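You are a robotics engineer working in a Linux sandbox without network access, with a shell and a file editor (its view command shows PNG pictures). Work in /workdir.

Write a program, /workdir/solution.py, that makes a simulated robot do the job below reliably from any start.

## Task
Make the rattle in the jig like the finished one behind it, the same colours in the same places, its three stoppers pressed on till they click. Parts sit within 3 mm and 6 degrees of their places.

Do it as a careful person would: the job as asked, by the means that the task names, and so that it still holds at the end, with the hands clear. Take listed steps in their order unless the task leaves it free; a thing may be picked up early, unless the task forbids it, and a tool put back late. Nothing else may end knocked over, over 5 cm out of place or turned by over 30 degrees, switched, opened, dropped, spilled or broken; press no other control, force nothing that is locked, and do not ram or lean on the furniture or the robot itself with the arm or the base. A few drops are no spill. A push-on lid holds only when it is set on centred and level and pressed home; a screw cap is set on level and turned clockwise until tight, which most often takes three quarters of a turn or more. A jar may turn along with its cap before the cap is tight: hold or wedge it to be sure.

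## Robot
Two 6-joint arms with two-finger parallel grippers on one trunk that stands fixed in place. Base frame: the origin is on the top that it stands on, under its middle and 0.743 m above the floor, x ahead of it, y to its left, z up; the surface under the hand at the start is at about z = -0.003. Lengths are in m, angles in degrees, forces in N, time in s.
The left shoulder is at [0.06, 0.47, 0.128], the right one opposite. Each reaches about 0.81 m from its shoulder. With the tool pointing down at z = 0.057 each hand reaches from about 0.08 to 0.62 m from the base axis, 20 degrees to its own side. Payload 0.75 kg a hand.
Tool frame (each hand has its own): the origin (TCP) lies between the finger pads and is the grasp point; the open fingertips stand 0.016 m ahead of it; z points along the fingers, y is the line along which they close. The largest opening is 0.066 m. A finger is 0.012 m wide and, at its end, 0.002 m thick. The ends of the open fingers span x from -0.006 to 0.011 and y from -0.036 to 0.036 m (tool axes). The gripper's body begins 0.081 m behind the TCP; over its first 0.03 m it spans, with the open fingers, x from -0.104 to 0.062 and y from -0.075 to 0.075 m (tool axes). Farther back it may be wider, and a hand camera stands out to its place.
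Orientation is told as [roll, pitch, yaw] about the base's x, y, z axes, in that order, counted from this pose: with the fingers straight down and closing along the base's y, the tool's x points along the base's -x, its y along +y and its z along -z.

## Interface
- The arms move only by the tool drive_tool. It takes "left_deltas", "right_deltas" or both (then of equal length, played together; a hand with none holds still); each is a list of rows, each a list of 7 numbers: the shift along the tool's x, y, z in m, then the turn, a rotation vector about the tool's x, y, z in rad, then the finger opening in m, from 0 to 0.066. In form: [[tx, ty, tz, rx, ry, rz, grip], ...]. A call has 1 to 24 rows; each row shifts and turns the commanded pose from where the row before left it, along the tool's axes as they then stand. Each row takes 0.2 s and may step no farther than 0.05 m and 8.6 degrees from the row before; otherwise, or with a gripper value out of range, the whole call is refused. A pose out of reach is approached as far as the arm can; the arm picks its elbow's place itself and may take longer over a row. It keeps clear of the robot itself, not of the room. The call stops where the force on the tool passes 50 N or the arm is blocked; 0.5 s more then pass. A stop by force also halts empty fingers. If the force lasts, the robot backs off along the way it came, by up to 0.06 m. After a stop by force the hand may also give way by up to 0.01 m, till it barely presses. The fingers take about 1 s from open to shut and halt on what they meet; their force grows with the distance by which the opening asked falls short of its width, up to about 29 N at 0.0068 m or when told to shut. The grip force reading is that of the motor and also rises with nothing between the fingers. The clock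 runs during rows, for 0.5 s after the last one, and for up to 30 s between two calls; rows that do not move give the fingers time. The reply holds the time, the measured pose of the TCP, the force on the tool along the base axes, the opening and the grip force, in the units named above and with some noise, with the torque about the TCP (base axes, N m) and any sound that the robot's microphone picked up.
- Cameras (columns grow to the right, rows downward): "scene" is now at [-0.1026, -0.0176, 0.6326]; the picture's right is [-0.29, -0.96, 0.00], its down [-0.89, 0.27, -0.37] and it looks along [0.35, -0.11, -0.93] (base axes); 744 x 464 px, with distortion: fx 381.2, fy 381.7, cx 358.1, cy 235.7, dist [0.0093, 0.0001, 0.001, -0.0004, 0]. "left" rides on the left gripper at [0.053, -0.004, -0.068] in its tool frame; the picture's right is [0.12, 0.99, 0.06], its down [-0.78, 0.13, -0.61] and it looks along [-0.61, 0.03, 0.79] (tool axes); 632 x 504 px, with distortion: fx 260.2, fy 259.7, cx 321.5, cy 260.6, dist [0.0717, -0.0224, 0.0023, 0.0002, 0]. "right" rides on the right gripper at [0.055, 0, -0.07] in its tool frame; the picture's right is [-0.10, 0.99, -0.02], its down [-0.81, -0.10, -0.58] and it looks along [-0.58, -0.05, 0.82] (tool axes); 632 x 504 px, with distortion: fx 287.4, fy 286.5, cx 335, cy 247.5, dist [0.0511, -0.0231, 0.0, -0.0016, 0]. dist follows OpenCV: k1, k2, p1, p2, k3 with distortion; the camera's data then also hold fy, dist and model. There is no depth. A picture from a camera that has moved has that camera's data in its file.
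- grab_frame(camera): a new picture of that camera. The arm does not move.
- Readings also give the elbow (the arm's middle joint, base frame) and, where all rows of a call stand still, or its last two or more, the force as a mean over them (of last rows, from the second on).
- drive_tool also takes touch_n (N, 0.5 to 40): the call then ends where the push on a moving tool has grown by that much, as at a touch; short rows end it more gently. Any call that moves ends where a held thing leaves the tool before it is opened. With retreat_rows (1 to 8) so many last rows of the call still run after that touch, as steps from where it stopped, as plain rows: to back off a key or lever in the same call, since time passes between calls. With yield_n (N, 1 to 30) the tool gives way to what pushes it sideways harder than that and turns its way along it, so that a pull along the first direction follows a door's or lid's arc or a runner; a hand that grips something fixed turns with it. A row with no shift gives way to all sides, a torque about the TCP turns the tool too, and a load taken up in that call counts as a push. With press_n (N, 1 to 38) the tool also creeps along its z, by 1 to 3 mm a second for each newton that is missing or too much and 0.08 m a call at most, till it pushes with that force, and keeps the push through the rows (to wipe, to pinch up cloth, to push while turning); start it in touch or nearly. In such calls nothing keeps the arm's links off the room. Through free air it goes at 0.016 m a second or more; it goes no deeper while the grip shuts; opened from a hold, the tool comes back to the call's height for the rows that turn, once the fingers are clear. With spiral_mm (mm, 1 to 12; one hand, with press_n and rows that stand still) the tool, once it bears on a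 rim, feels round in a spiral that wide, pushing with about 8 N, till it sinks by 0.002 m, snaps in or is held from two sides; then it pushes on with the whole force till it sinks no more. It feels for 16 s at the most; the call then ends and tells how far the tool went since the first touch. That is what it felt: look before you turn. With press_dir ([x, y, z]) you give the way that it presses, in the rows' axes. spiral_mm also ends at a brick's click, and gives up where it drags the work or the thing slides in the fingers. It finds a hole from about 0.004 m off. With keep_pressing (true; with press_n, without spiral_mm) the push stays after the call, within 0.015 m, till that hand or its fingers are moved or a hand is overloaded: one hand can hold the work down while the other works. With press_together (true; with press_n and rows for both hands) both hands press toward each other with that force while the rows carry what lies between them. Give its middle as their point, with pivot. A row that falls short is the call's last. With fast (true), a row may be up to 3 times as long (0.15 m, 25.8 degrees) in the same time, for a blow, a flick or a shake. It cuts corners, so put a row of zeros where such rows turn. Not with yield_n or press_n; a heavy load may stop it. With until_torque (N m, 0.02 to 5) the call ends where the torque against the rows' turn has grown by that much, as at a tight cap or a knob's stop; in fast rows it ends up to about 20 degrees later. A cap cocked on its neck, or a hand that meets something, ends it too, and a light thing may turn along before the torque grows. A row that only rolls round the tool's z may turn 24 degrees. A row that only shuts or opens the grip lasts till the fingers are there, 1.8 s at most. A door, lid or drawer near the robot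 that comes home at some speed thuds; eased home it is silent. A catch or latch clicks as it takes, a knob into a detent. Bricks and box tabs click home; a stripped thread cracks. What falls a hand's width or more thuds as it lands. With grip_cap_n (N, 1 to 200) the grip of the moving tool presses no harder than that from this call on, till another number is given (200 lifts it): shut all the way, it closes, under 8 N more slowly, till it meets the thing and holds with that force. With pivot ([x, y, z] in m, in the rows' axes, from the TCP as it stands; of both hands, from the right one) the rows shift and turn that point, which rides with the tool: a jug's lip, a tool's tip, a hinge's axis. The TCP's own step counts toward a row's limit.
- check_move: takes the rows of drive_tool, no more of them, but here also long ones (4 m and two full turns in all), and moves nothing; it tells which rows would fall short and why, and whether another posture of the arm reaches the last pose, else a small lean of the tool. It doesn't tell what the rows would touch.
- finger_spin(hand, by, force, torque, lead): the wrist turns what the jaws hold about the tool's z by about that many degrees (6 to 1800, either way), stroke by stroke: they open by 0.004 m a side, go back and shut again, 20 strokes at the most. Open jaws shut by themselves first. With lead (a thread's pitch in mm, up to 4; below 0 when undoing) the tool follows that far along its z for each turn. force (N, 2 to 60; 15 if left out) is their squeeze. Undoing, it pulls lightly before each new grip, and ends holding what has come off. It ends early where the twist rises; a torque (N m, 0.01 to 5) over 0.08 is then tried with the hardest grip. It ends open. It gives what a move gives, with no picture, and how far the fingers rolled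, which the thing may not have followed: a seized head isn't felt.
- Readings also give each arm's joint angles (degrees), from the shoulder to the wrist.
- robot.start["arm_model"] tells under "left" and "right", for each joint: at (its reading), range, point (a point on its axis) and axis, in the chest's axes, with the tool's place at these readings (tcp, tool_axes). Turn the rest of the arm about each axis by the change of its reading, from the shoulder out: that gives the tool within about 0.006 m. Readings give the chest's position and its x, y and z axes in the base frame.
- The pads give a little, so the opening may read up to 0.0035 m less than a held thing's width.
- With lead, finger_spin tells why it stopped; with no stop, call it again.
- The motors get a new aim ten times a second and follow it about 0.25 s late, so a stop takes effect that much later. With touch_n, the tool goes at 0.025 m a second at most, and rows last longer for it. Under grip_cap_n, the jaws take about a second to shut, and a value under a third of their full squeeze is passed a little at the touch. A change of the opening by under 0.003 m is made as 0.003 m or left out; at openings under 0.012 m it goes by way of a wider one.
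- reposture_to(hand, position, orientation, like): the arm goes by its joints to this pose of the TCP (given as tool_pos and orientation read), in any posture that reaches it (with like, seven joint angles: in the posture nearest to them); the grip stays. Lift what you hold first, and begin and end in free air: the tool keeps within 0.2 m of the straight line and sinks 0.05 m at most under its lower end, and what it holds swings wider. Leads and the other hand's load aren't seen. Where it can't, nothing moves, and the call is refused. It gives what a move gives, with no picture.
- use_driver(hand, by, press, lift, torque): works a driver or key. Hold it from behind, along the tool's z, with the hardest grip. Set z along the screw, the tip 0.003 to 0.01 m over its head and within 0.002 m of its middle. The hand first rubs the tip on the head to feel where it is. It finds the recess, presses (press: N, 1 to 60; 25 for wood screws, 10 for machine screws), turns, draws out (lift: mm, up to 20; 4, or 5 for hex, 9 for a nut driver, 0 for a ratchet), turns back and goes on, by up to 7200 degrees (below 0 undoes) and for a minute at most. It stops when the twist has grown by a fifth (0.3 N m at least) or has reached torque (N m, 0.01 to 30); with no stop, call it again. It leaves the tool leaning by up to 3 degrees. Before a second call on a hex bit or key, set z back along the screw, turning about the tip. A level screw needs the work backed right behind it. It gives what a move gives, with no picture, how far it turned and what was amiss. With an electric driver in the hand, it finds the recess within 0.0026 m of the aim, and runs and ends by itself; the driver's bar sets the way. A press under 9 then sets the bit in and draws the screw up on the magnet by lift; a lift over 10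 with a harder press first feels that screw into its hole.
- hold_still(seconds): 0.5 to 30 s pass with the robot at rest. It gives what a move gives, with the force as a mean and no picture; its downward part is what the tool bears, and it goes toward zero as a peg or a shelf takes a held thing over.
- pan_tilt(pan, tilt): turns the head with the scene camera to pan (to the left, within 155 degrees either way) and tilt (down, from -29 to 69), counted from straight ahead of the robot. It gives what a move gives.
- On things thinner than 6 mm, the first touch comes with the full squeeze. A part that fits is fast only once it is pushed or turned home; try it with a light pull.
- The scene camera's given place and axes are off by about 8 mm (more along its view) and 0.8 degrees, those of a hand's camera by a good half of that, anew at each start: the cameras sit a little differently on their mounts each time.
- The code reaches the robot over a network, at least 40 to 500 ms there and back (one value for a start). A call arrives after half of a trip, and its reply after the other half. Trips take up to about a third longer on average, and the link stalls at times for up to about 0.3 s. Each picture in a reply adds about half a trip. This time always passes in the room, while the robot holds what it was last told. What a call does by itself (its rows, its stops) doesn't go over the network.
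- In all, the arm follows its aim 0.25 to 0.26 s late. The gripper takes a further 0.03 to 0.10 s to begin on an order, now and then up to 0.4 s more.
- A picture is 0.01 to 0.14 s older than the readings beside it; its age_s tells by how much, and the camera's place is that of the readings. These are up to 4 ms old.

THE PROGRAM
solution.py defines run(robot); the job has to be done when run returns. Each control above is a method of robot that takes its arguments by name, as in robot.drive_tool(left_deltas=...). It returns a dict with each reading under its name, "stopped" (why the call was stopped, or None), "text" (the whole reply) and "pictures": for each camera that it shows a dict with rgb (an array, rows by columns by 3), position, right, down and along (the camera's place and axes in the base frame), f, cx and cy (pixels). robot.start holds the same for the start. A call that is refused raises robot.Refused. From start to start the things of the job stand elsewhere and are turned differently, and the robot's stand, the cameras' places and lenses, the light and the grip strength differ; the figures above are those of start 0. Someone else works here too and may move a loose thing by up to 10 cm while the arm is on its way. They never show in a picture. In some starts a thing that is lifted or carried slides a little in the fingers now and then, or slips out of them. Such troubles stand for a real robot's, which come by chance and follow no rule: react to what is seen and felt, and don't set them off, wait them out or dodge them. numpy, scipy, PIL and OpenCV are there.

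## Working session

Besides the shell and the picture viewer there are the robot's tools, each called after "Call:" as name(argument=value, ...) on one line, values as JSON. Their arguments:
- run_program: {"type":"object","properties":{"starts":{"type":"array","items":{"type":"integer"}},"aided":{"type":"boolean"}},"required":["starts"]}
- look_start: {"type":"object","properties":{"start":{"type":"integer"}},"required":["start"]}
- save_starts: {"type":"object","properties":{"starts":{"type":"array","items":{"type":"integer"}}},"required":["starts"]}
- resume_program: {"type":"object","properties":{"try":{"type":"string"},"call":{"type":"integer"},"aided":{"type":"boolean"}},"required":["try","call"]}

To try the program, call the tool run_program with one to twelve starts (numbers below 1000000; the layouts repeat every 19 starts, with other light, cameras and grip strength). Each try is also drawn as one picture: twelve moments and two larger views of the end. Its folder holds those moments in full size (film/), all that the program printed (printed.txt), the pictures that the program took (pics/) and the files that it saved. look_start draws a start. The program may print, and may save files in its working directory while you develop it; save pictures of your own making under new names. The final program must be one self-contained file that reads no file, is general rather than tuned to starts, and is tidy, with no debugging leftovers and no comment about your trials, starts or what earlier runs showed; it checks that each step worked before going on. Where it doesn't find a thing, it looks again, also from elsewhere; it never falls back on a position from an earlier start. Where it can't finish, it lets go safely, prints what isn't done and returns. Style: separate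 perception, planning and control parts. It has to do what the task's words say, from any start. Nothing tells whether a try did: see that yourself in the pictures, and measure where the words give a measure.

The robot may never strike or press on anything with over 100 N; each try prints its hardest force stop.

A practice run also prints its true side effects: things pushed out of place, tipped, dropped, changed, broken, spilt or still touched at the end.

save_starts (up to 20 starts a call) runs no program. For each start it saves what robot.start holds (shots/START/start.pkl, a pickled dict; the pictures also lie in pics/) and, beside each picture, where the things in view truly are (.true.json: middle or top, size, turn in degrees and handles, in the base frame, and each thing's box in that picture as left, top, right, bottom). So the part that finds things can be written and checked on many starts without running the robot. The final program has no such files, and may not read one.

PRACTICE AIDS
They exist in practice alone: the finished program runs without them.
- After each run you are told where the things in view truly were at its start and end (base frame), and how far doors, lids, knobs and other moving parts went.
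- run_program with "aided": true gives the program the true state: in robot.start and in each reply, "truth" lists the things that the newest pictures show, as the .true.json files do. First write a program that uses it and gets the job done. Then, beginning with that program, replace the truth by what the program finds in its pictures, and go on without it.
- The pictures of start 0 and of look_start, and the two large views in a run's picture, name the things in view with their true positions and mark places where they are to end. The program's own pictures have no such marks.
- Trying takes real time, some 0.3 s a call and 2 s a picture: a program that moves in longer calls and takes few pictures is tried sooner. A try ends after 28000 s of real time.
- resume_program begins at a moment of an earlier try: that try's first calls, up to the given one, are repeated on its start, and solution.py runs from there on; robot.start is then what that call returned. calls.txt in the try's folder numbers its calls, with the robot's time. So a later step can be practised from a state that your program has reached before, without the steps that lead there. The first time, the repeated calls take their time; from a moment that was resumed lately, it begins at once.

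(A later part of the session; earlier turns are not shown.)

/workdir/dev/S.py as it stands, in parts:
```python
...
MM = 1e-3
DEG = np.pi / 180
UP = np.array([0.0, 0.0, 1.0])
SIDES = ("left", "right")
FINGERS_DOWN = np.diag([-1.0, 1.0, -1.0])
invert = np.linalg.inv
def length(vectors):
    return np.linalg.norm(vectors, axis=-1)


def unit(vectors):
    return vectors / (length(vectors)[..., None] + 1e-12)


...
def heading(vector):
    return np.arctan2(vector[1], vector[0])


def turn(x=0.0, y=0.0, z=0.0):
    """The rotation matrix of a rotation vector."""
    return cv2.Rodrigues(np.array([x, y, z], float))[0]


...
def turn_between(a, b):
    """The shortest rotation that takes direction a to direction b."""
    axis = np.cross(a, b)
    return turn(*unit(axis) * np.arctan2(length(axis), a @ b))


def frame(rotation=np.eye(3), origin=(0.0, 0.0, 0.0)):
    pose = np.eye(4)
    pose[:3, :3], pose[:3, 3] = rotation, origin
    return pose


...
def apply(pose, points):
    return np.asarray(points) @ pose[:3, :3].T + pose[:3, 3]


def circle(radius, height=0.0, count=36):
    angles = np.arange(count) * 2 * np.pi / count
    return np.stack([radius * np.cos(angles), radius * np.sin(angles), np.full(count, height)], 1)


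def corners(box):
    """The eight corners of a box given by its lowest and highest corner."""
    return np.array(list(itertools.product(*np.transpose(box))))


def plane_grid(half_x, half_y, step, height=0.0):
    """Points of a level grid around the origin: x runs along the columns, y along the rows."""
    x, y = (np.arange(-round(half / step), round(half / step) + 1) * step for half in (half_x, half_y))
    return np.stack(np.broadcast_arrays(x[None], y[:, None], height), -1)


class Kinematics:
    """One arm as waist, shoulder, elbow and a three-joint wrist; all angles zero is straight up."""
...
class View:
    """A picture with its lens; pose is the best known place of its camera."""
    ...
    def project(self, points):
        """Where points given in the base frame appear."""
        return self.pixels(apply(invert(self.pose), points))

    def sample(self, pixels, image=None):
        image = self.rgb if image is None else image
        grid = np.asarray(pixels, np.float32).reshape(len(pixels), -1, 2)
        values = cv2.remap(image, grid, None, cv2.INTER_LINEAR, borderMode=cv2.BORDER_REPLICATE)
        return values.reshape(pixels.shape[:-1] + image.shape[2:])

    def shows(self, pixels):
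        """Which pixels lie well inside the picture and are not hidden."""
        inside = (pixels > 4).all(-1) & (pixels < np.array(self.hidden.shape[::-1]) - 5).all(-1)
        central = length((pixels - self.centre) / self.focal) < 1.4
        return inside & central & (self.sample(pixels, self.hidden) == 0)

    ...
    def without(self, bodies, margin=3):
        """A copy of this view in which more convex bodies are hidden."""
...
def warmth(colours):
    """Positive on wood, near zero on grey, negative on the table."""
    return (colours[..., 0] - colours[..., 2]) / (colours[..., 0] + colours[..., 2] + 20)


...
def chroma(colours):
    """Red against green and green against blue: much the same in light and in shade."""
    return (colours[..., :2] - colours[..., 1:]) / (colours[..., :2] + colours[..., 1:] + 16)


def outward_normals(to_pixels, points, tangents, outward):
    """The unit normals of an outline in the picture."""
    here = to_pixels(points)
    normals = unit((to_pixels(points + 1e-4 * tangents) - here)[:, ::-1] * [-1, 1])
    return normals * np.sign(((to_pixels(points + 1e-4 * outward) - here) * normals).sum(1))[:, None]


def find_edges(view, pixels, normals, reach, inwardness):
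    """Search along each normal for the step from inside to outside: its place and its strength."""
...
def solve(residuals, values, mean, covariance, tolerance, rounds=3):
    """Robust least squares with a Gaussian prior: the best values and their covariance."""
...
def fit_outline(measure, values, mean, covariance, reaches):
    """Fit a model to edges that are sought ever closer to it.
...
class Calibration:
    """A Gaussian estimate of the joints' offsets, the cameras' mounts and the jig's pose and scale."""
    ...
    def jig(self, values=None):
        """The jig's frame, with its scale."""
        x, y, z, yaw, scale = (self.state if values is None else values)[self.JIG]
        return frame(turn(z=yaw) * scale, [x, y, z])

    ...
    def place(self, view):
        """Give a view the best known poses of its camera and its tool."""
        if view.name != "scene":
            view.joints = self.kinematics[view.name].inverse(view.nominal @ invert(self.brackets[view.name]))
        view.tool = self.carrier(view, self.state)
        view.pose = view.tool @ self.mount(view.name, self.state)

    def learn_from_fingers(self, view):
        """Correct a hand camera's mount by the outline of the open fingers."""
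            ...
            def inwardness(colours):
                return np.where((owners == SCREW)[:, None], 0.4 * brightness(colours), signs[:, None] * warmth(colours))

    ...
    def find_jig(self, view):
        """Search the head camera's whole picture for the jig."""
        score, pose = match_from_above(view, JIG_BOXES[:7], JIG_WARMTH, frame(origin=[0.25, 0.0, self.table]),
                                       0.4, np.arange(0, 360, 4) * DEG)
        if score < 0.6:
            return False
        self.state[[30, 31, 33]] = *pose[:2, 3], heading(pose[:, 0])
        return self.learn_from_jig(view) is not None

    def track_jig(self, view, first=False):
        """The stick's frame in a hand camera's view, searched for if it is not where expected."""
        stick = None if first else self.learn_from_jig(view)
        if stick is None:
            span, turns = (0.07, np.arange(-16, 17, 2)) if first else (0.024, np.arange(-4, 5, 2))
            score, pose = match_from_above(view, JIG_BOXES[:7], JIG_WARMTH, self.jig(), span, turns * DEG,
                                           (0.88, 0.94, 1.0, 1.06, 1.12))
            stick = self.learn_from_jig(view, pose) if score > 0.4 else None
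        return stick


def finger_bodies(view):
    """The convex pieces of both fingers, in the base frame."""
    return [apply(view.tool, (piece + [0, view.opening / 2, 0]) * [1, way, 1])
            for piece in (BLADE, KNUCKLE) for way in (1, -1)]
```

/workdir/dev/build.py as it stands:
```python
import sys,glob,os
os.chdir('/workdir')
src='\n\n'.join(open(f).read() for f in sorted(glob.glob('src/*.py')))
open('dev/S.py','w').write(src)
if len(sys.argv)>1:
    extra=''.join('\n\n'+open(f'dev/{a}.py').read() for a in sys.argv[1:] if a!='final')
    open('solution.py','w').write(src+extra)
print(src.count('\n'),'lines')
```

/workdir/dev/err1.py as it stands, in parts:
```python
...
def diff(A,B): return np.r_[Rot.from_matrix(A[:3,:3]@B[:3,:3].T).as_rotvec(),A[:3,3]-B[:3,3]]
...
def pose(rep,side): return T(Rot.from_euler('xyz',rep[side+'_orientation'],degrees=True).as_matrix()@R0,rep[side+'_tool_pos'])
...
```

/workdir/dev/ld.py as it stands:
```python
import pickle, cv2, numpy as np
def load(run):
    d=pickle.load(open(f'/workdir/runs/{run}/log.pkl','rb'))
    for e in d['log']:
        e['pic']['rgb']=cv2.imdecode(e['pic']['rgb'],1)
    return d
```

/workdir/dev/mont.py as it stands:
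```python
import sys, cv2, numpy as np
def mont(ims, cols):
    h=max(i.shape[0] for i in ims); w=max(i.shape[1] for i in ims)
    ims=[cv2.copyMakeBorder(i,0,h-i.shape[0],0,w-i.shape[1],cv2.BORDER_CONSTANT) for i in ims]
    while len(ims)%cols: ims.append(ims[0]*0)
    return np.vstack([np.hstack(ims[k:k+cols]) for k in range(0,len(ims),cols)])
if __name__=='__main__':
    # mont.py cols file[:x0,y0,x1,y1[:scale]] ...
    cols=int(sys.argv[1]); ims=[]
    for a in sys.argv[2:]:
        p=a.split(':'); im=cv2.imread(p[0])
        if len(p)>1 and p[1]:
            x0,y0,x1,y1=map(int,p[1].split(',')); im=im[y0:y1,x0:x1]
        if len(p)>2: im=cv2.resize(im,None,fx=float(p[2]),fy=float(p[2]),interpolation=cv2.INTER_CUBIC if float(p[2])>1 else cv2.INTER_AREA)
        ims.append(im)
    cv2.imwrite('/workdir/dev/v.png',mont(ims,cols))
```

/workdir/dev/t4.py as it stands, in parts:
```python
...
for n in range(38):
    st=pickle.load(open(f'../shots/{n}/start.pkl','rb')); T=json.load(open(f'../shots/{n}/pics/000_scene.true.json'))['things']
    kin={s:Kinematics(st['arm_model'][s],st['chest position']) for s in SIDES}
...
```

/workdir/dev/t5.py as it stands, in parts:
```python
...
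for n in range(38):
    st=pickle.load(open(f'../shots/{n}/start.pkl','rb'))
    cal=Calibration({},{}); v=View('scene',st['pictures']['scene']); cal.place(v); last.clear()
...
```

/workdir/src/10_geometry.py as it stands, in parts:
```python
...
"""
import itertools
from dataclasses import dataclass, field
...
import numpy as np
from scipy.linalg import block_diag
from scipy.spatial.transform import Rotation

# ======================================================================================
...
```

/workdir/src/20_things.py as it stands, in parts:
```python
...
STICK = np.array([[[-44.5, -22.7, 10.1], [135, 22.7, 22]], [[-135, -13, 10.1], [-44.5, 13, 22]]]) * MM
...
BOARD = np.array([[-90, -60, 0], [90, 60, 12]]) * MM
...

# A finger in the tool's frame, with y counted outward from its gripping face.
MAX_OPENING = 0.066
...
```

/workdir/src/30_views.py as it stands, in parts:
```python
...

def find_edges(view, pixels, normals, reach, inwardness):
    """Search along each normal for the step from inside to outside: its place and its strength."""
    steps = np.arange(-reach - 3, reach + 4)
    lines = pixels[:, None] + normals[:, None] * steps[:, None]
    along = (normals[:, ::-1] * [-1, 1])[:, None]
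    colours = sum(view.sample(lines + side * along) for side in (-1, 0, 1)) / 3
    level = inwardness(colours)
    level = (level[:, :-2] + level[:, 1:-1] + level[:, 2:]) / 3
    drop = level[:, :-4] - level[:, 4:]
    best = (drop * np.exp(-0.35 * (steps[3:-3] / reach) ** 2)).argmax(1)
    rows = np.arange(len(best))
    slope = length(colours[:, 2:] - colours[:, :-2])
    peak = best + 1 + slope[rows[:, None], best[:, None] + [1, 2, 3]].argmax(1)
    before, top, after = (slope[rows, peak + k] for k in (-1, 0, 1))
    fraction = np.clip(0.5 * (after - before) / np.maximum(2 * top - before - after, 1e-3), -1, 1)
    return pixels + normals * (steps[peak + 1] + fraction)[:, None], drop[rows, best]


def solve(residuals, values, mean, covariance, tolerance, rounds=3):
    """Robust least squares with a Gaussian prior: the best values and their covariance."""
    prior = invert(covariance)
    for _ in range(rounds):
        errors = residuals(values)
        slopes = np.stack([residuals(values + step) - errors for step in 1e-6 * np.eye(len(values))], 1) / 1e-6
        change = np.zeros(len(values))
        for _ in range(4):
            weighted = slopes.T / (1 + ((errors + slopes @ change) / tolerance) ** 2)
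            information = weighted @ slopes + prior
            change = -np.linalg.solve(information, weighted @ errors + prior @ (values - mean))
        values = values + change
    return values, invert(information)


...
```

```bash
cd /workdir/dev; cat > t6.py <<'E'
# measure stand, pole and robot bases: draw boxes on pictures
from S import *
from ld import *
from mont import mont
def rp(rep,s): return frame(Rotation.from_euler('xyz',rep[s+'_orientation'],degrees=True).as_matrix()@FINGERS_DOWN,rep[s+'_tool_pos'])
def draw(v,im,pose,box,col=(0,255,0),k=1):
    c=apply(pose,corners(np.array(box)))
    for i in range(8):
        for j in (1,2,4):
            if i&j==0:
                P=np.linspace(c[i],c[i|j],20); P=P[apply(invert(v.pose),P)[:,2]>.03]
                cv2.polylines(im,[np.round(((v.project(P)+.5)*k-.5)*8).astype(np.int32)],False,col,1,cv2.LINE_AA,3)
if __name__=='__main__':
  ims=[]
  for run in ['007_start3']:
    d=load(run); st=pickle.load(open(f'../shots/{run.split("start")[1]}/start.pkl','rb'))
    kin={s:Kinematics(st['arm_model'][s],st['chest position']) for s in SIDES}
    cal=Calibration(kin,{s:invert(rp(st,s))@View(s,st['pictures'][s]).nominal for s in SIDES})
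    sv=View('scene',d['log'][0]['pic']); cal.place(sv); cal.find_jig(sv); V=[sv]
    for i,e in enumerate(d['log'][1:29]):
        v=View('right',e['pic']); v.opening=e['rep']['right_opening']; cal.place(v)
        if i==0: cal.learn_from_fingers(v)
        v=v.without(finger_bodies(v)); V.append(v)
        if i<21: cal.track_jig(v,i==0)
    T={t['name']:t for t in d['truth']}; print(T['finished rattle'],T['rattle stick']['centre'])
    J=frame(turn(z=cal.state[33]),cal.state[30:33])@frame(origin=[-.006,.23,0])
    for i in (0,2,6,10,14,28):
        v=V[i]; cal.place(v); im=v.rgb.astype(np.uint8)[...,::-1].copy()
        draw(v,im,J,[[-.16,-.05,0],[.16,.04,.075]]); draw(v,im,J,[[-.16,.04,0],[.16,.06,.17]],(0,0,255))
        if i==0:
            draw(v,im,np.eye(4),[[-.02,-.02,0],[.02,.02,.4]]); draw(v,im,np.eye(4),[[-.06,-.06,0],[.06,.06,.03]])
            for s in (1,-1): draw(v,im,np.eye(4),[[-.2,s*.365,0],[.165,s*.575,.01]]); draw(v,im,np.eye(4),[[0,s*.41,0],[.12,s*.53,.08]])
        ims.append(im)
  cv2.imwrite('v.png',mont(ims,2))
E
python3 t6.py
```

```text
{'name': 'finished rattle', 'centre': [0.503, -0.055, 0.106], 'size': [0.27, 0.044, 0.061], 'yaw': -84.0, 'tilt': 20, 'foot_top_z': [0.07, 0.142]} [0.273, -0.077, 0.033]
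```

View /workdir/dev/v.png

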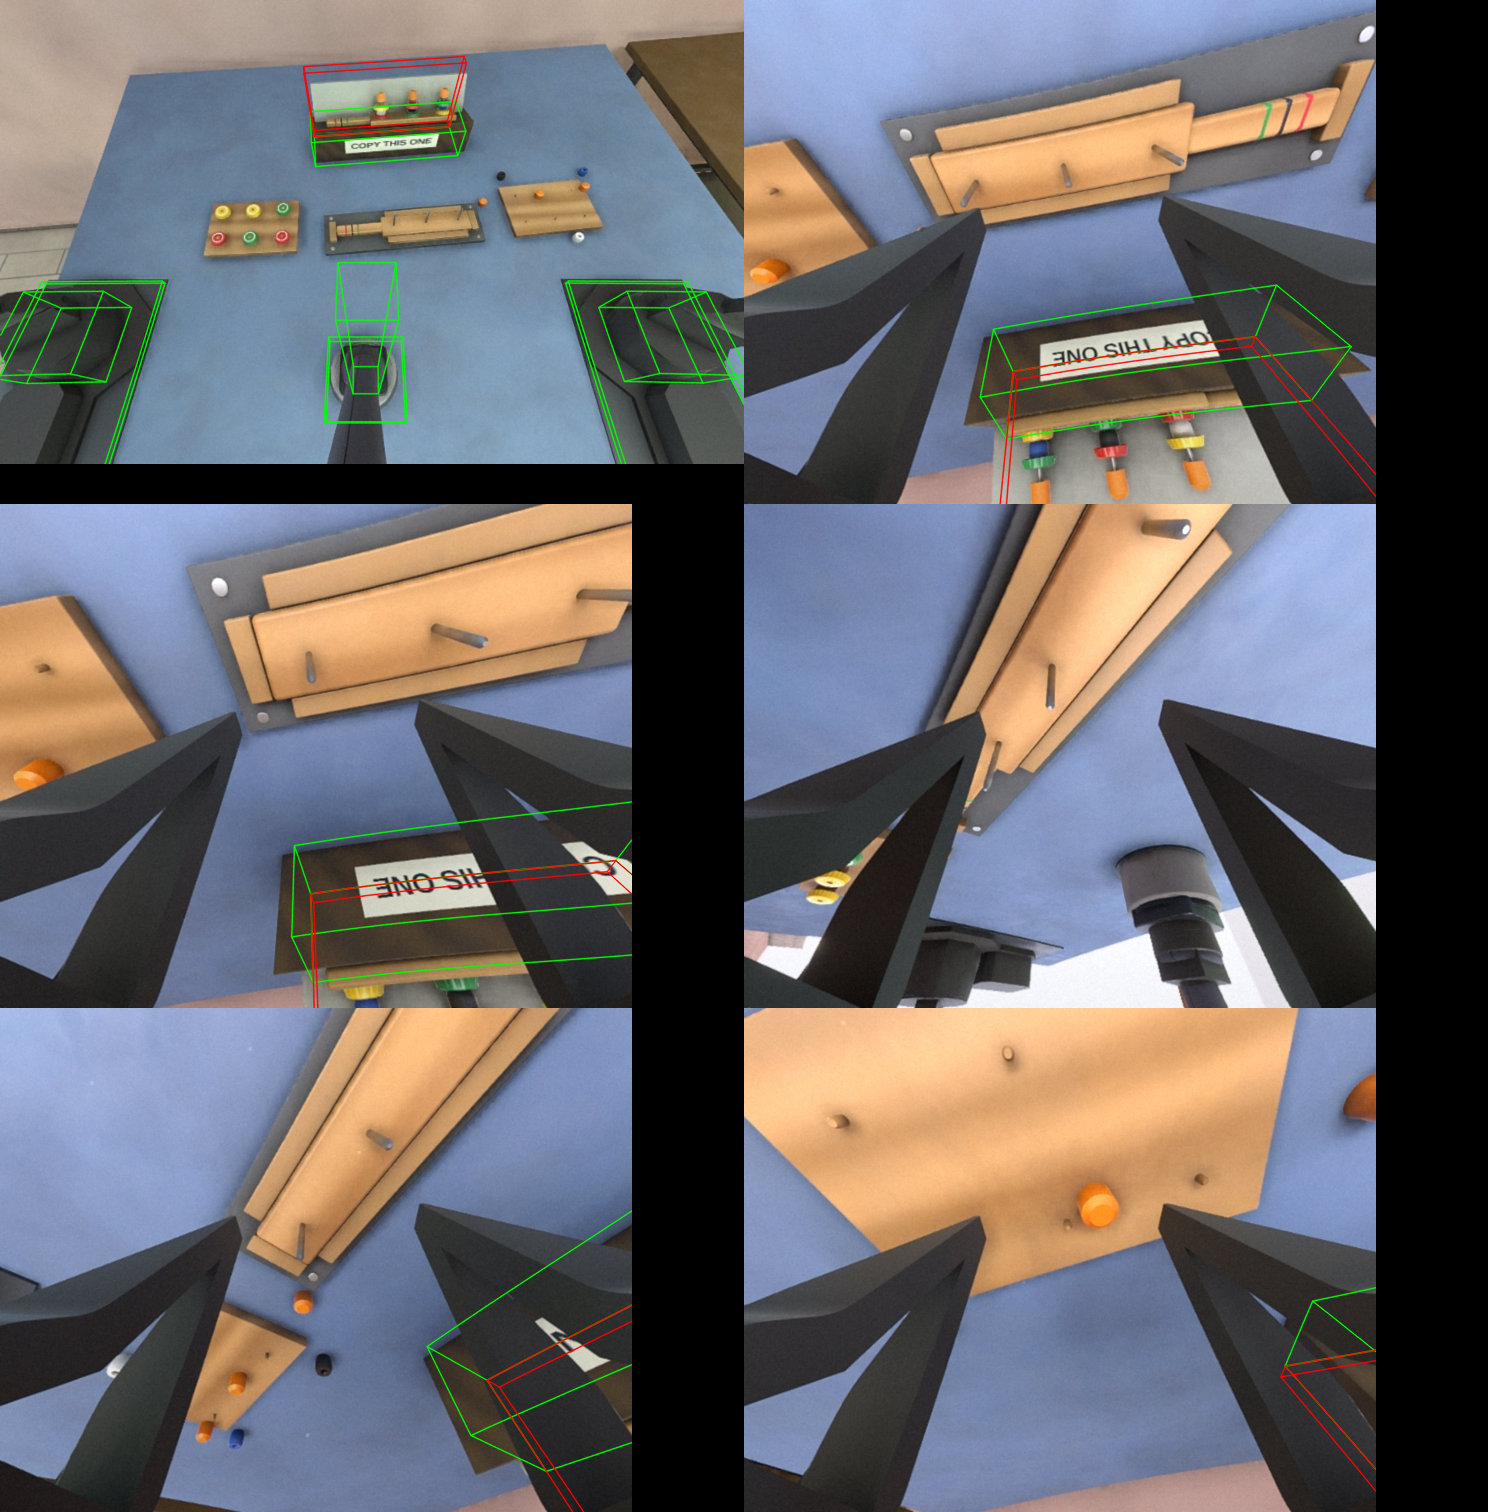

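```bash
cd /workdir; python3 - <<'E'
p='src/20_things.py'; s=open(p).read()
a=s.index('# A finger in')
s=s[:a]+'''
class Shape:
    """A convex body around its origin; marks are the circles on its top where its colour ends."""

    def __init__(self, name, points, marks=()):
        self.name, self.points, self.marks = name, points, marks
        self.radius, self.half = points[:, 0].max(), points[:, 2].max()


def lathed(*rings):
    return np.vstack([circle(radius * MM, height * MM) for radius, height in rings])


CAP = Shape("bottle top", lathed((15.4, -3.25), (13.3, 3.25)), ((10.3 * MM, 1), (11.6 * MM, -1), (3.2 * MM, -1)))
BEAD = Shape("bead", lathed((6.6, -8), (7.9, -4), (8.3, 0), (7.9, 4), (6.6, 8)))
STOPPER = Shape("stopper", lathed((8, -8), (8, 5), (5.3, 8)))
SHAPES = {"red": CAP, "yellow": CAP, "green": CAP, "white": BEAD, "black": BEAD, "blue": BEAD,
          "orange": STOPPER, "wood": Shape("board", corners(BOARD))}
PART_COLOURS = list(SHAPES)[:7]


@dataclass(eq=False)
class Thing:
    """A part or a board. Its pose holds the scale, and its z runs from foot to top."""

    colour: str
    pose: np.ndarray
    score: float = 0.0

    @property
    def shape(self):
        return SHAPES[self.colour]

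    @property
    def centre(self):
        return self.pose[:3, 3]

    @property
    def axis(self):
        return unit(self.pose[:3, 2])

    @property
    def radius(self):
        return self.shape.radius * length(self.pose[:3, 0])

    @property
    def half(self):
        return self.shape.half * length(self.pose[:3, 0])

    @property
    def points(self):
        return apply(self.pose, self.shape.points)


'''+s[a:]
open(p,'w').write(s)
p='src/32_jig.py'; s=open(p).read()
a=s.index('        self.state[[30, 31, 33]]'); b=s.index('    def track_jig')
s=s[:a]+'''        self.state[[30, 31, 33]] = *pose[:2, 3], heading(pose[:, 0])
        return self.track_jig(view, first=True) is not None

'''+s[b:]
s=s.replace("in a hand camera's view, searched","in a view, searched")
open(p,'w').write(s)
E
cat > src/34_parts.py <<'E'
# ======================================================================================
# Perception: the parts
# ======================================================================================


def likeness(colour, colours):
    """How much like a thing of this colour pixels look: about 1 more on it than beside it."""
    red, green = np.moveaxis(chroma(colours), -1, 0)
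    blue = np.maximum(-2 * (red + green) - 0.4, 0)
    if colour == "white":
        return 0.6 * np.log(colours.min(-1) + 12) - 4 * np.minimum(np.hypot(red, green), 0.15)
    if colour == "black":
        return -0.7 * np.log(colours.max(-1) + 12) - 0.7 * blue
    level = {"red": 3 * (red - 0.7 * abs(green) - 0.04), "green": 4 * np.minimum(-red, green),
             "yellow": 2.5 * (green - 2 * abs(red - 0.03)), "orange": 5 * np.minimum(1.5 * red, green) - 0.7,
             "blue": blue, "wood": 4 * warmth(colours)}[colour]
    return np.maximum(level, 0)


def find_spots(view, colour, plane, half):
    """The places on a level plane that stand out like a part of this colour, the best first."""
    step = 2 * MM
    points = apply(plane, plane_grid(*half, step))
    pixels = view.project(points)
    level = view.sample(pixels, likeness(colour, cv2.GaussianBlur(view.rgb, (0, 0), 0.8)))
    radius = SHAPES[colour].radius / step
    smooth = cv2.GaussianBlur(level, (0, 0), 0.8)
    ring = np.round(circle(radius + 3.5, count=12)[:, :2]).astype(int)
    around = np.sort([np.roll(smooth, shift, (0, 1)) for shift in ring], 0)[-3]
    ring = np.round(circle(0.5 * radius, count=8)[:, :2]).astype(int)
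    within = np.sort([np.roll(smooth, shift, (0, 1)) for shift in ring], 0)[:6].mean(0)
    scores = (within - around) * view.shows(pixels)
    peaks = (scores > 0.08) & (scores == cv2.dilate(scores, np.ones((2 * round(1.3 * radius) + 1,) * 2)))
    return sorted(zip(scores[peaks], points[peaks]), key=lambda spot: -spot[0])


def silhouette(points, eye, count):
    """Evenly spread points on the outline of a convex body that is seen from the eye."""
    rays = (points - eye) @ turn_between(-UP, unit(points.mean(0) - eye))
    flat = rays[:, :2] / rays[:, 2:]
    order = cv2.convexHull(flat.astype(np.float32), returnPoints=False)[:, 0]
    order = np.r_[order, order[0]]
    way = np.r_[0, np.cumsum(length(np.diff(flat[order], axis=0)))]
    return np.stack([np.interp(np.arange(count) / count * way[-1], way, values) for values in points[order].T], 1)


def thing_outline(view, shape, pose, marks=True):
    """The points, in a thing's frame, at which its colour ends, and the normals there."""
    eye = apply(invert(pose), view.pose[:3, 3])
    loops = [(silhouette(shape.points, eye, 60 if shape.radius < 0.02 else 150), 1)]
    if marks and eye[2] > 0.4 * length(eye):
        loops += [(circle(radius, shape.half, 30 if radius > 5 * MM else 16), sign) for radius, sign in shape.marks]
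    points = np.vstack([loop for loop, _ in loops])
    tangents = np.vstack([np.roll(loop, 1, 0) - np.roll(loop, -1, 0) for loop, _ in loops])
    outward = np.vstack([sign * (loop - loop.mean(0)) for loop, sign in loops])
    return points, outward_normals(lambda some: view.project(apply(pose, some)), points, unit(tangents), unit(outward))


def fit_thing(view, thing, turns, shifts, search):
    """Fit a thing to a view: the thing in its new pose, with the share of its outline that is met.

    turns and shifts tell how uncertain its pose is, about and along the base's axes; search is how
    far away it is looked for.
    """
    def posed(values):
        return frame(turn(*values[:3]) @ thing.pose[:3, :3], thing.centre + values[3:])

    def measure(values, reach):
        points, normals = thing_outline(view, thing.shape, posed(values), marks=reach <= 4)
        pixels = view.project(apply(posed(values), points))
        found, drop = find_edges(view, pixels, normals, reach, lambda colours: likeness(thing.colour, colours))
        shown = view.shows(pixels)
        used = shown & (drop > 0.06)
        return shown.sum(), lambda v: ((view.project(apply(posed(v), points)) - found) * normals).sum(1)[used]

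    if apply(invert(view.pose), thing.centre)[2] < 0.02:
        return Thing(thing.colour, thing.pose)
    start, covariance = np.zeros(6), np.diag(np.r_[turns * np.ones(3), shifts * np.ones(3)] ** 2)
    magnification = view.focal[0] / length(thing.centre - view.pose[:3, 3])
    outline, outward = thing_outline(view, thing.shape, thing.pose, marks=False)
    expected = view.project(apply(thing.pose, outline))
    offsets = plane_grid(search * magnification, search * magnification, 2)[..., :2].reshape(-1, 1, 2)
    level = likeness(thing.colour, cv2.GaussianBlur(view.rgb, (0, 0), 1.5))
    contrast = (view.sample(expected + offsets - 3 * outward, level) - view.sample(expected + offsets + 3 * outward, level))
    scores = (np.clip(contrast, -0.5, 0.5) * view.shows(expected + offsets)).mean(1)
    target = expected + offsets[(scores * (1 - 0.15 * length(offsets[:, 0]) / (search * magnification + 2))).argmax()]
    rough, _ = solve(lambda v: (view.project(apply(posed(v), outline)) - target).ravel() / 3, start, start, covariance, 100.0)
    fit = fit_outline(measure, rough, start, covariance, (7, 5, 3, 2))
    return Thing(thing.colour, posed(fit.values), fit.matched / max(fit.tried, 30))
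E
python3 dev/build.py; cd dev; cat > t7.py <<'E'
from S import *
import pickle,json,time
for n in range(38):
    st=pickle.load(open(f'../shots/{n}/start.pkl','rb')); T=json.load(open(f'../shots/{n}/pics/000_scene.true.json'))['things']
    cal=Calibration({},{}); v=View('scene',st['pictures']['scene']); cal.place(v)
    if not cal.find_jig(v): print(n,'no jig'); continue
    J=frame(turn(z=cal.state[33]),cal.state[30:33])@frame(origin=[-.006,.23,0])
    v=v.without([apply(J,corners(np.array([[-.17,-.045,0],[.17,.06,.09]]))),apply(J,corners(np.array([[-.17,-.02,0],[.17,.07,.16]])))]+[corners(np.array([[-.2,s*.365,0],[.165,s*.575,.01]])) for s in (1,-1)]+[np.vstack([circle(.055),circle(.055,.04)])]+[apply(cal.jig(),corners(STICK[1]))],1)
    out=''
    for c in PART_COLOURS:
        tr=[t for t in T if t['name'].startswith('stopper' if c=='orange' else c) and 'box' in t]
        sp=find_spots(v,c,frame(origin=[.22,0,cal.table+.014]),(.35,.62)); good=[];bad=[]
        for s,p in sp:
            (good if any(length(np.subtract(t['centre'],p)[:2])<.035 for t in tr) and len(good)<len(tr) else bad).append(s)
        out+=f" {c[:3]} {int(100*min(good)) if len(good)==len(tr) and tr else -1:3d}/{int(100*max(bad,default=0)):<3d}"
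    print(f'{n:2d}',out)
E
python3 t7.py
```

```text
686 lines
 0  red  63/9   yel  37/20  gre  45/0   whi  23/36  bla  70/28  blu  49/0   ora  78/48 
 1  red  70/10  yel  62/0   gre  63/0   whi  90/34  bla  70/58  blu  57/0   ora  37/11 
 2  red  77/0   yel  54/0   gre  68/0   whi  80/32  bla  57/24  blu  53/0   ora  35/18 
 3  red  68/0   yel  66/11  gre  68/8   whi  63/30  bla  59/40  blu  44/0   ora  65/13 
 4  red  52/0   yel  -1/17  gre  60/0   whi  59/59  bla  83/46  blu  46/0   ora  15/15 
 5  red  69/0   yel  62/8   gre  60/0   whi  58/25  bla  60/45  blu  58/0   ora  71/21 
 6  red  71/9   yel  45/0   gre  56/0   whi  78/44  bla  66/46  blu  65/0   ora  54/18 
 7  red  64/8   yel  43/0   gre  58/0   whi  51/26  bla  66/23  blu  45/0   ora  59/14 
 8  red  62/0   yel  65/8   gre  70/0   whi  56/21  bla  66/48  blu  48/0   ora  72/23 
 9  red  72/0   yel  60/15  gre  63/0   whi  64/31  bla  73/42  blu  59/0   ora  21/12 
10  red  45/9   yel  41/9   gre  45/0   whi  55/32  bla  54/49  blu  -1/0   ora  38/15 
11  red  80/17  yel  66/0   gre  65/0   whi  76/30  bla  63/29  blu  62/0   ora  64/15 
12  red  70/11  yel  49/17  gre  66/0   whi  62/32  bla  66/30  blu  55/0   ora  62/11 
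13  red  81/0   yel  59/9   gre  73/0   whi  73/34  bla  80/50  blu  70/0   ora  51/13 
14  red  71/20  yel  40/8   gre  60/0   whi  69/26  bla  -1/40  blu  49/0   ora  54/20 
15  red  58/20  yel  45/0   gre  43/0   whi  47/26  bla  -1/73  blu  46/0   ora  -1/28 
16  red  67/0   yel  45/15  gre  71/0   whi  68/48  bla  21/34  blu  63/0   ora  73/18 
17  red  63/0   yel  51/0   gre  38/0   whi  37/26  bla  78/42  blu  62/0   ora  77/0  
18  red  83/0   yel  57/8   gre  62/0   whi  64/28  bla  70/38  blu  48/0   ora  81/22 
19  red  67/14  yel  25/11  gre  61/0   whi  57/31  bla  74/29  blu  -1/10  ora  65/9  
20  red  68/0   yel  55/15  gre  68/0   whi  85/33  bla  77/61  blu  49/0   ora  61/13 
21  red  98/0   yel  56/8   gre  62/0   whi  52/13  bla  53/55  blu  49/0   ora  77/36 
22  red  69/0   yel  63/0   gre  67/0   whi  -1/50  bla  68/25  blu  -1/49  ora  -1/94 
23  red  72/27  yel  50/0   gre  44/8   whi  38/20  bla  67/23  blu  40/0   ora  28/29 
24  red  58/10  yel  43/0   gre  49/0   whi  55/44  bla  61/46  blu  52/0   ora  49/12 
25  red  56/9   yel  58/0   gre  48/0   whi  62/26  bla  69/42  blu  59/0   ora  54/20 
26  red  73/0   yel  35/0   gre  56/0   whi  50/24  bla  59/22  blu  49/0   ora  65/14 
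27  red  72/0   yel  51/17  gre  77/0   whi  73/33  bla  70/58  blu  52/0   ora  64/30 
28  red  63/11  yel  53/0   gre  58/0   whi  44/21  bla  72/42  blu  42/0   ora  46/13 
29  red  -1/56  yel  -1/35  gre  -1/54  whi  -1/63  bla  57/57  blu  35/0   ora  -1/82 
30  red  70/0   yel  68/0   gre  58/0   whi  71/32  bla  70/28  blu  66/0   ora  60/0  
31  red  74/0   yel  36/11  gre  66/0   whi  59/29  bla  78/34  blu  56/0   ora  46/13 
32  red  46/0   yel  72/22  gre  70/8   whi  64/33  bla  79/48  blu  65/0   ora  74/32 
33  red  -1/58  yel  -1/47  gre  50/0   whi  64/32  bla  64/23  blu  55/0   ora  81/14 
34  red  39/0   yel  56/21  gre  69/0   whi  68/32  bla  71/20  blu  58/0   ora  52/22 
35  red  58/0   yel  44/0   gre  65/0   whi  47/31  bla  19/25  blu  53/0   ora  48/12 
36  red  38/20  yel  10/23  gre  63/0   whi  -1/57  bla  60/61  blu  25/0   ora  -1/67 
37  red  87/10  yel  34/0   gre  40/0   whi  36/15  bla  81/40  blu  48/0   ora  64/25 
```

```bash
cd /workdir/dev; cat > vis.py <<'E'
from S import *
from mont import mont
def rp(rep,s): return frame(Rotation.from_euler('xyz',rep[s+'_orientation'],degrees=True).as_matrix()@FINGERS_DOWN,rep[s+'_tool_pos'])
def crop(v,t,text='',size=200,pad=1.7,prior=None):
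    c=v.project(t.centre); r=max(12,pad*abs(v.project(t.points)-c).max()); k=size/2/r
    M=np.array([[k,0,size/2-k*c[0]],[0,k,size/2-k*c[1]]])
    im=cv2.warpAffine(v.rgb.astype(np.uint8)[...,::-1],M,(size,size),flags=cv2.INTER_CUBIC)
    for th,col in ((prior,(255,255,0)),(t,(255,0,255))):
        if th is None: continue
        P=v.project(apply(th.pose,thing_outline(v,th.shape,th.pose,th is t)[0]))
        for p in P[v.shows(P)][::1 if th is t else 4]: cv2.circle(im,tuple(np.round((M[:,:2]@p+M[:,2])*8).astype(int)),5,col,-1,cv2.LINE_AA,3)
    for i,l in enumerate(text.split('\n')):
        cv2.putText(im,l,(2,11+12*i),0,.38,(0,0,0),3); cv2.putText(im,l,(2,11+12*i),0,.38,(255,255,255),1)
    return im
E
cat > t8.py <<'E'
from vis import *
from ld import *
import time
ims=[]
for run in ['007_start3','007_start19','007_start4','007_start14']:
    d=load(run); st=pickle.load(open(f'../shots/{run.split("start")[1]}/start.pkl','rb'))
    kin={s:Kinematics(st['arm_model'][s],st['chest position']) for s in SIDES}
    cal=Calibration(kin,{s:invert(rp(st,s))@View(s,st['pictures'][s]).nominal for s in SIDES})
    sv=View('scene',d['log'][0]['pic']); cal.place(sv); cal.find_jig(sv)
    for i in (1,2,3,8,12,16,28,31):
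        e=d['log'][i]; side='right' if i<29 else 'left'
        v=View(side,e['pic']); v.opening=e['rep'][side+'_opening']; cal.place(v)
        if i in(1,31): cal.learn_from_fingers(v)
        v=v.without(finger_bodies(v))
        if i<22: cal.track_jig(v,i==1); continue
        for c in PART_COLOURS:
            for s,p in find_spots(v,c,frame(origin=[*v.tool[:2,3],cal.table+.018]),(.12,.12))[:3]:
                if s<.15: continue
                t0=time.time(); t=fit_thing(v,Thing(c,frame(np.eye(3)*cal.scale,p)),5*DEG,[.01,.01,.01],.01)
                ims.append(crop(v,t,f'{c} {s:.2f} q{t.score:.2f} {time.time()-t0:.2f}s\nz{(t.centre[2]-cal.table)/cal.scale*1e3:.1f} tilt{np.degrees(np.arccos(t.axis[2])):.1f}'))
cv2.imwrite('v.png',mont(ims,9))
E
python3 t8.py
```

```text
(no output)
```

View /workdir/dev/v.png

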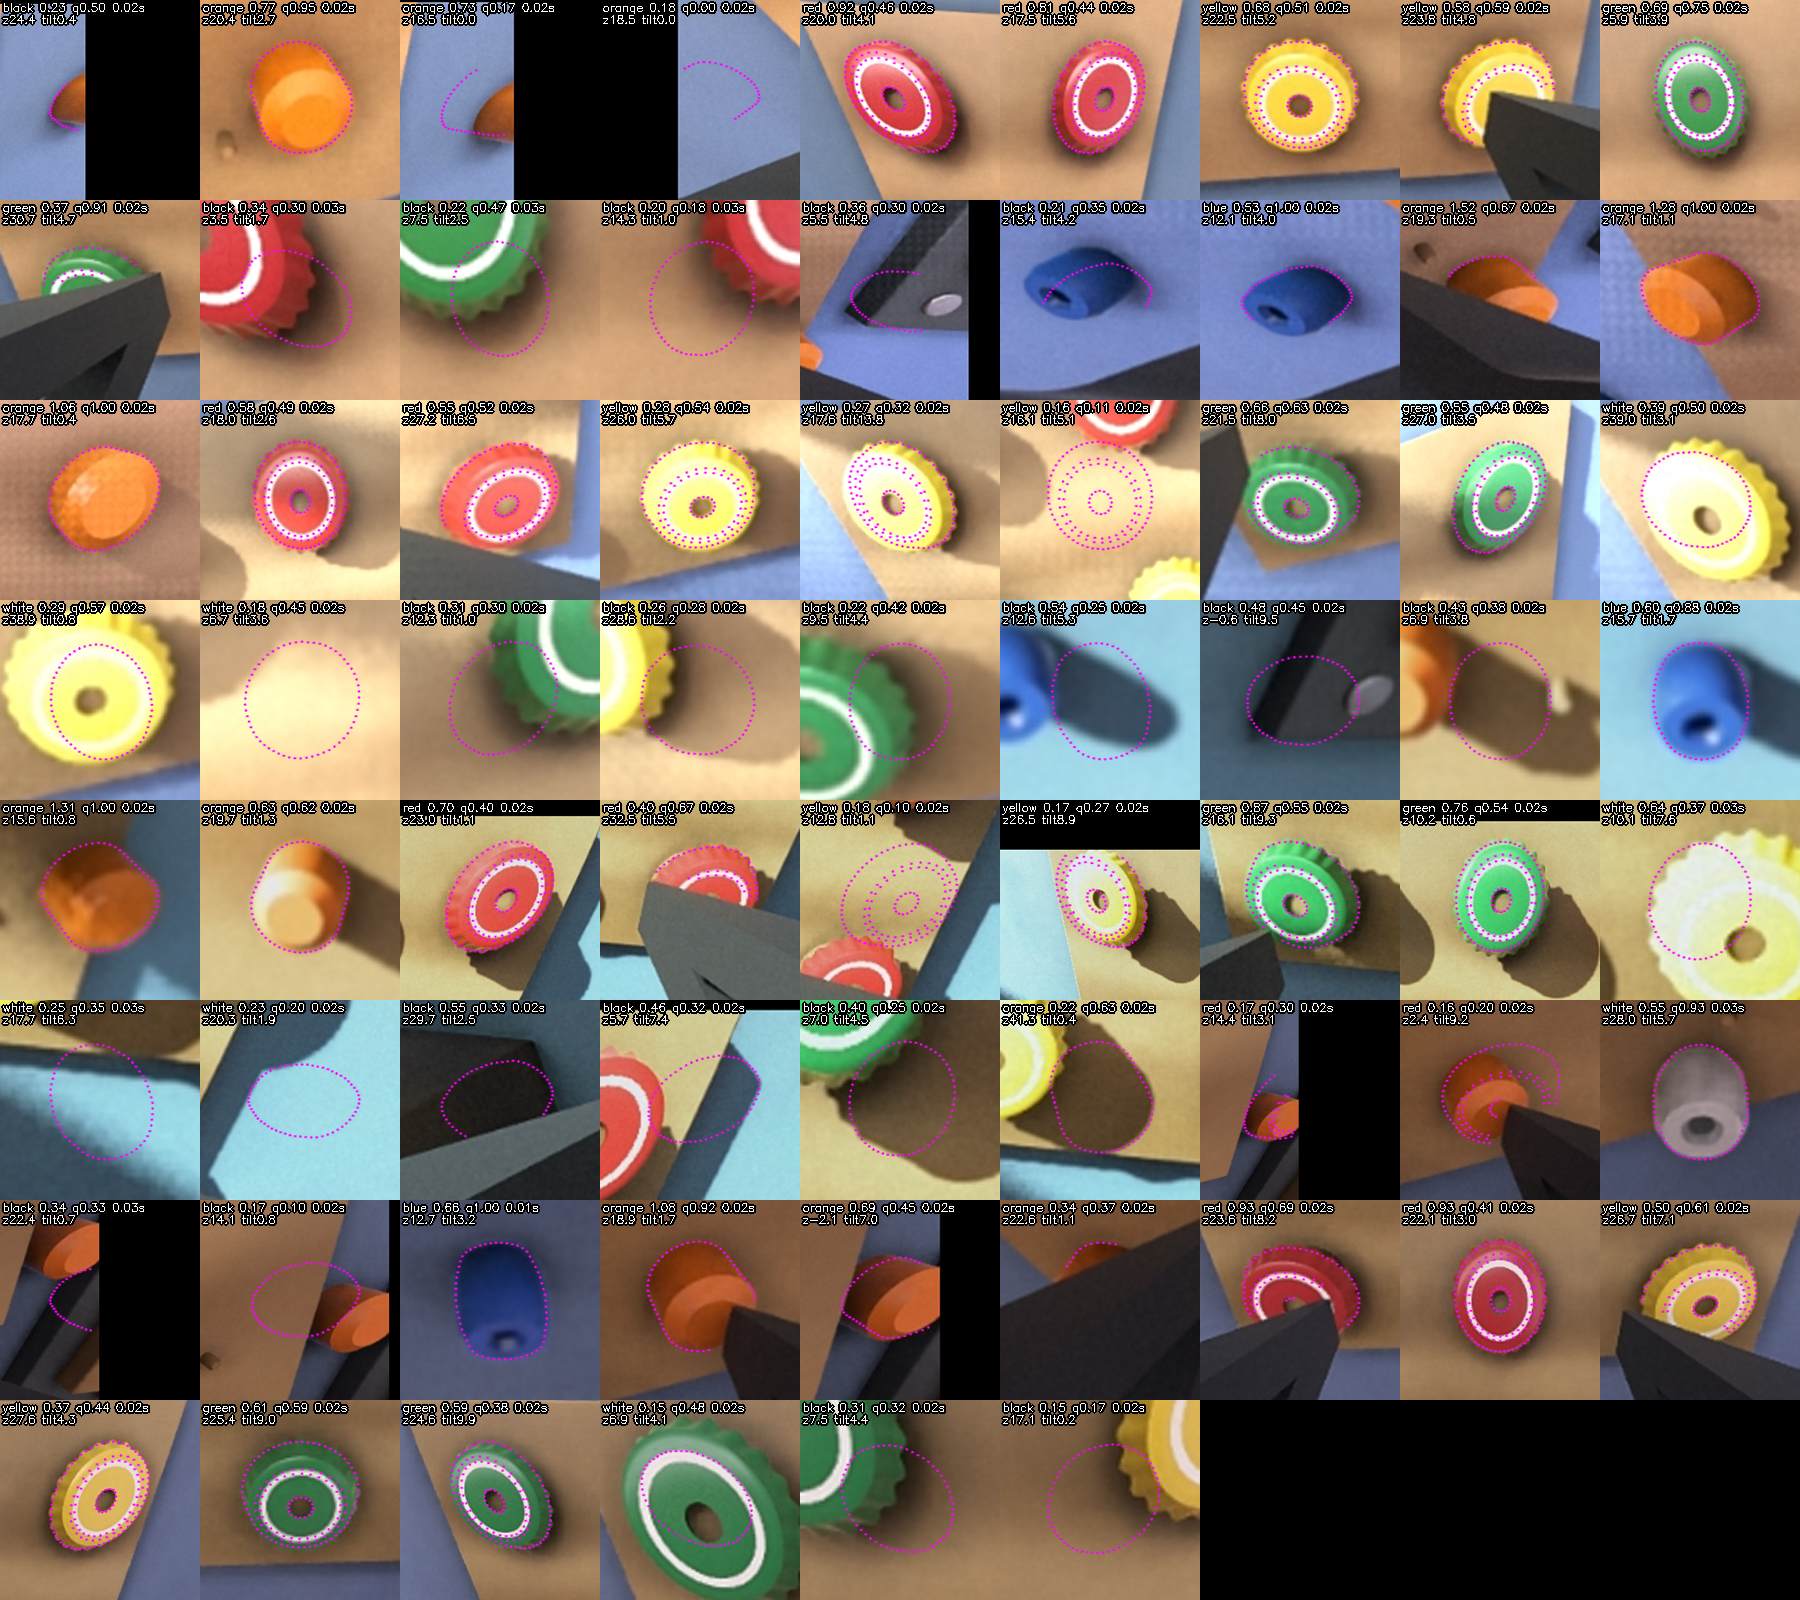

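```bash
cd /workdir/dev; python3 - <<'E'
import cv2,numpy as np
im=cv2.imread('v.png')[...,::-1].astype(int)
def pr(n,pts): print(n,' '.join(str(tuple(int(x) for x in im[y-1:y+2,x-1:x+2].mean((0,1)))) for x,y in pts))
pr('yel19',[(x,505) for x in range(820,980,13)])
pr('yel4',[(x,900) for x in range(1040,1165,10)])
pr('ora4',[(x,900) for x in range(230,370,12)])
pr('table sun',[(1010,900),(1500,630)]); pr('shadow wood',[(1300,900),(1110,1100)])
pr('white14',[(x,1100) for x in range(1630,1780,14)])
E
```

```text
yel19 (194, 228, 254) (244, 216, 176) (248, 235, 188) (254, 185, 248) (254, 254, 195) (181, 47, 143) (224, 190, 141) (255, 254, 174) (254, 254, 227) (254, 253, 113) (205, 175, 62) (88, 66, 47) (146, 113, 84)
yel4 (184, 224, 229) (179, 220, 227) (221, 117, 189) (227, 233, 211) (225, 232, 205) (228, 229, 180) (186, 168, 120) (227, 231, 162) (224, 231, 137) (226, 233, 105) (151, 124, 29) (58, 46, 29) (91, 76, 48)
ora4 (206, 174, 121) (204, 170, 115) (230, 218, 180) (236, 230, 210) (225, 197, 143) (228, 190, 118) (233, 190, 114) (212, 134, 61) (175, 83, 29) (148, 71, 26) (82, 50, 29) (77, 57, 37)
table sun (179, 225, 231) (197, 165, 110)
shadow wood (205, 164, 153) (88, 67, 43)
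white14 (99, 68, 45) (88, 62, 42) (107, 91, 84) (117, 103, 101) (131, 117, 118) (141, 127, 129) (144, 132, 134) (142, 128, 132) (127, 112, 115) (77, 59, 50) (69, 58, 64)
```

```bash
cd /workdir; python3 - <<'E'
p='src/20_things.py'; s=open(p).read()
s=s.replace('''    """A convex body around its origin; marks are the circles on its top where its colour ends."""

    def __init__(self, name, points, marks=()):
        self.name, self.points, self.marks = name, points, marks
''','''    """A convex body around its origin; ring is the radius of a white ring on its top."""

    def __init__(self, name, points, ring=None):
        self.name, self.points, self.ring = name, points, ring
''').replace("((10.3 * MM, 1), (11.6 * MM, -1), (3.2 * MM, -1)))","ring=10.0 * MM)")
open(p,'w').write(s)
p='src/30_views.py'; s=open(p).read()
a=s.index('def find_edges'); b=s.index('def solve')
s=s[:a]+'''def profiles(view, pixels, normals, reach):
    """The colours along each normal, pixel by pixel."""
    lines = pixels[:, None] + normals[:, None] * np.arange(-reach, reach + 1)[:, None]
    along = (normals[:, ::-1] * [-1, 1])[:, None]
    return sum(view.sample(lines + side * along) for side in (-1, 0, 1)) / 3


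def summit(values, peak):
    """The place of each row's peak, to a fraction of a column."""
    before, top, after = (values[np.arange(len(peak)), peak + k] for k in (-1, 0, 1))
    return peak + np.clip(0.5 * (after - before) / np.maximum(2 * top - before - after, 1e-3), -1, 1)


def find_edges(view, pixels, normals, reach, inwardness, any_step=0.0):
    """Search along each normal for the step from inside to outside: its place and its strength."""
    colours = profiles(view, pixels, normals, reach + 3)
    level, logs = (uniform_filter1d(values, 3, 1) for values in (inwardness(colours), np.log(colours + 30)))
    drop = level[:, 1:-5] - level[:, 5:-1] + any_step * length(logs[:, 2:-4] - logs[:, 4:-2])
    best = (drop * np.exp(-0.35 * np.linspace(-1, 1, 2 * reach + 1) ** 2)).argmax(1)
    rows = np.arange(len(best))
    slope = length(colours[:, 2:] - colours[:, :-2])
    peak = best + 1 + slope[rows[:, None], best[:, None] + [1, 2, 3]].argmax(1)
    return pixels + normals * (summit(slope, peak) - reach - 2)[:, None], drop[rows, best]


def find_ridges(view, pixels, normals, reach):
    """Search along each normal for a thin white line: its place and its strength."""
    level = uniform_filter1d(profiles(view, pixels, normals, reach + 4).min(-1), 3, 1)
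    ridge = level[:, 3:-3] - (level[:, :-6] + level[:, 6:]) / 2
    peak = 1 + ridge[:, 1:-1].argmax(1)
    strength = (level[:, 3:-3] + 30) / (np.maximum(level[:, :-6], level[:, 6:]) + 30) - 1
    return pixels + normals * (summit(ridge, peak) - reach - 1)[:, None], strength[np.arange(len(peak)), peak]


'''+s[b:]
open(p,'w').write(s)
p='src/10_geometry.py'; s=open(p).read()
s=s.replace("from scipy.linalg import block_diag\n","from scipy.linalg import block_diag\nfrom scipy.ndimage import uniform_filter1d\n")
open(p,'w').write(s)
p='src/34_parts.py'; s=open(p).read()
s=s.replace('2.5 * (green - 2 * abs(red - 0.03))','2.5 * (green - 2 * abs(red)) + 0.2')
a=s.index('def thing_outline')
s=s[:a]+'''def loop_in_picture(view, pose, loop):
    """The pixels of a closed loop given in a thing's frame, and its outward normals."""
    pixels = view.project(apply(pose, loop))
    normals = unit((np.roll(pixels, 1, 0) - np.roll(pixels, -1, 0))[:, ::-1] * [-1, 1])
    return pixels, normals * np.sign(((pixels - pixels.mean(0)) * normals).sum())


def outline_of(view, shape, pose):
    return silhouette(shape.points, apply(invert(pose), view.pose[:3, 3]), 64 if shape.radius < 0.02 else 150)


def outline_contrast(view, thing, colour, offsets=np.zeros((1, 1, 2))):
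    """How much more like the colour it is just inside a thing's outline, for each shift of it."""
    pixels, normals = loop_in_picture(view, thing.pose, outline_of(view, thing.shape, thing.pose))
    level = likeness(colour, cv2.GaussianBlur(view.rgb, (0, 0), 1.5))
    inside, outside = (view.sample(pixels + offsets + way * normals, level) for way in (-3, 3))
    shown = view.shows(pixels + offsets)
    return (np.clip(inside - outside, -0.5, 0.5) * shown).sum(1) / np.maximum(shown.sum(1), 0.6 * len(pixels))


def fit_thing(view, thing, turns, shifts, search):
    """Fit a thing to a view: the thing in its new pose, scored by the share of its outline that is met.

    turns and shifts tell how uncertain its pose is, about and along the base's axes; search is how
    far away it is looked for.
    """
    shape = thing.shape

    def posed(values):
        return frame(turn(*values[:3]) @ thing.pose[:3, :3], thing.centre + values[3:])

    def edges(pixels, normals, reach):
        return find_edges(view, pixels, normals, reach, lambda colours: likeness(thing.colour, colours), 0.4)

    def measure(values, reach):
        loops = [(outline_of(view, shape, posed(values)), edges, 0.5 if shape.ring else 1.0)]
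        if shape.ring and unit(apply(invert(posed(values)), view.pose[:3, 3]))[2] > 0.35:
            loops.append((circle(shape.ring, shape.half, 64), functools.partial(find_ridges, view), 1.5))
        tried, matches = 0, []
        for points, finder, weight in loops:
            pixels, normals = loop_in_picture(view, posed(values), points)
            found, strength = finder(pixels, normals, reach)
            used = view.shows(pixels) & (strength > 0.07)
            tried += view.shows(pixels).sum()
            matches.append((points[used], found[used], weight * normals[used]))
        points, found, normals = (np.vstack(column) for column in zip(*matches))
        return tried, lambda v: ((view.project(apply(posed(v), points)) - found) * normals).sum(1)

    if apply(invert(view.pose), thing.centre)[2] < 0.03:
        return Thing(thing.colour, thing.pose)
    span = search * view.focal[0] / length(thing.centre - view.pose[:3, 3])
    offsets = plane_grid(span, span, 2)[..., :2].reshape(-1, 1, 2)
    scores = outline_contrast(view, thing, thing.colour, offsets) * (1 - 0.15 * length(offsets[:, 0]) / (span + 2))
    outline = outline_of(view, shape, thing.pose)
    expected = view.project(apply(thing.pose, outline))
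    target, weights = expected + offsets[scores.argmax()], view.shows(expected)[:, None] / 3
    start, covariance = np.zeros(6), np.diag(np.r_[turns * np.ones(3), shifts * np.ones(3)] ** 2)
    rough, _ = solve(lambda v: ((view.project(apply(posed(v), outline)) - target) * weights).ravel(),
                     start, start, covariance, 100.0)
    fit = fit_outline(measure, rough, start, covariance, (7, 5, 3, 3))
    return Thing(thing.colour, posed(fit.values), fit.matched / max(fit.tried, 30))
'''
open(p,'w').write(s)
E
sed -i 's/^import itertools/import functools\nimport itertools/' src/10_geometry.py
python3 dev/build.py; cd dev; python3 - <<'E'
s=open('vis.py').read()
s=s.replace("P=v.project(apply(th.pose,thing_outline(v,th.shape,th.pose,th is t)[0]))","P=v.project(apply(th.pose,np.vstack([outline_of(v,th.shape,th.pose)]+([circle(th.shape.ring,th.shape.half,24),[0,0,th.shape.half]] if th.shape.ring and th is t else [[0,0,th.shape.half]]))))")
open('vis.py','w').write(s)
E
sed -i 's/if s<.15: continue/if s<.15 or (i==31 and SHAPES[c] is not CAP) or c=="black": continue/' t8.py; python3 t8.py
```

```text
722 lines
```

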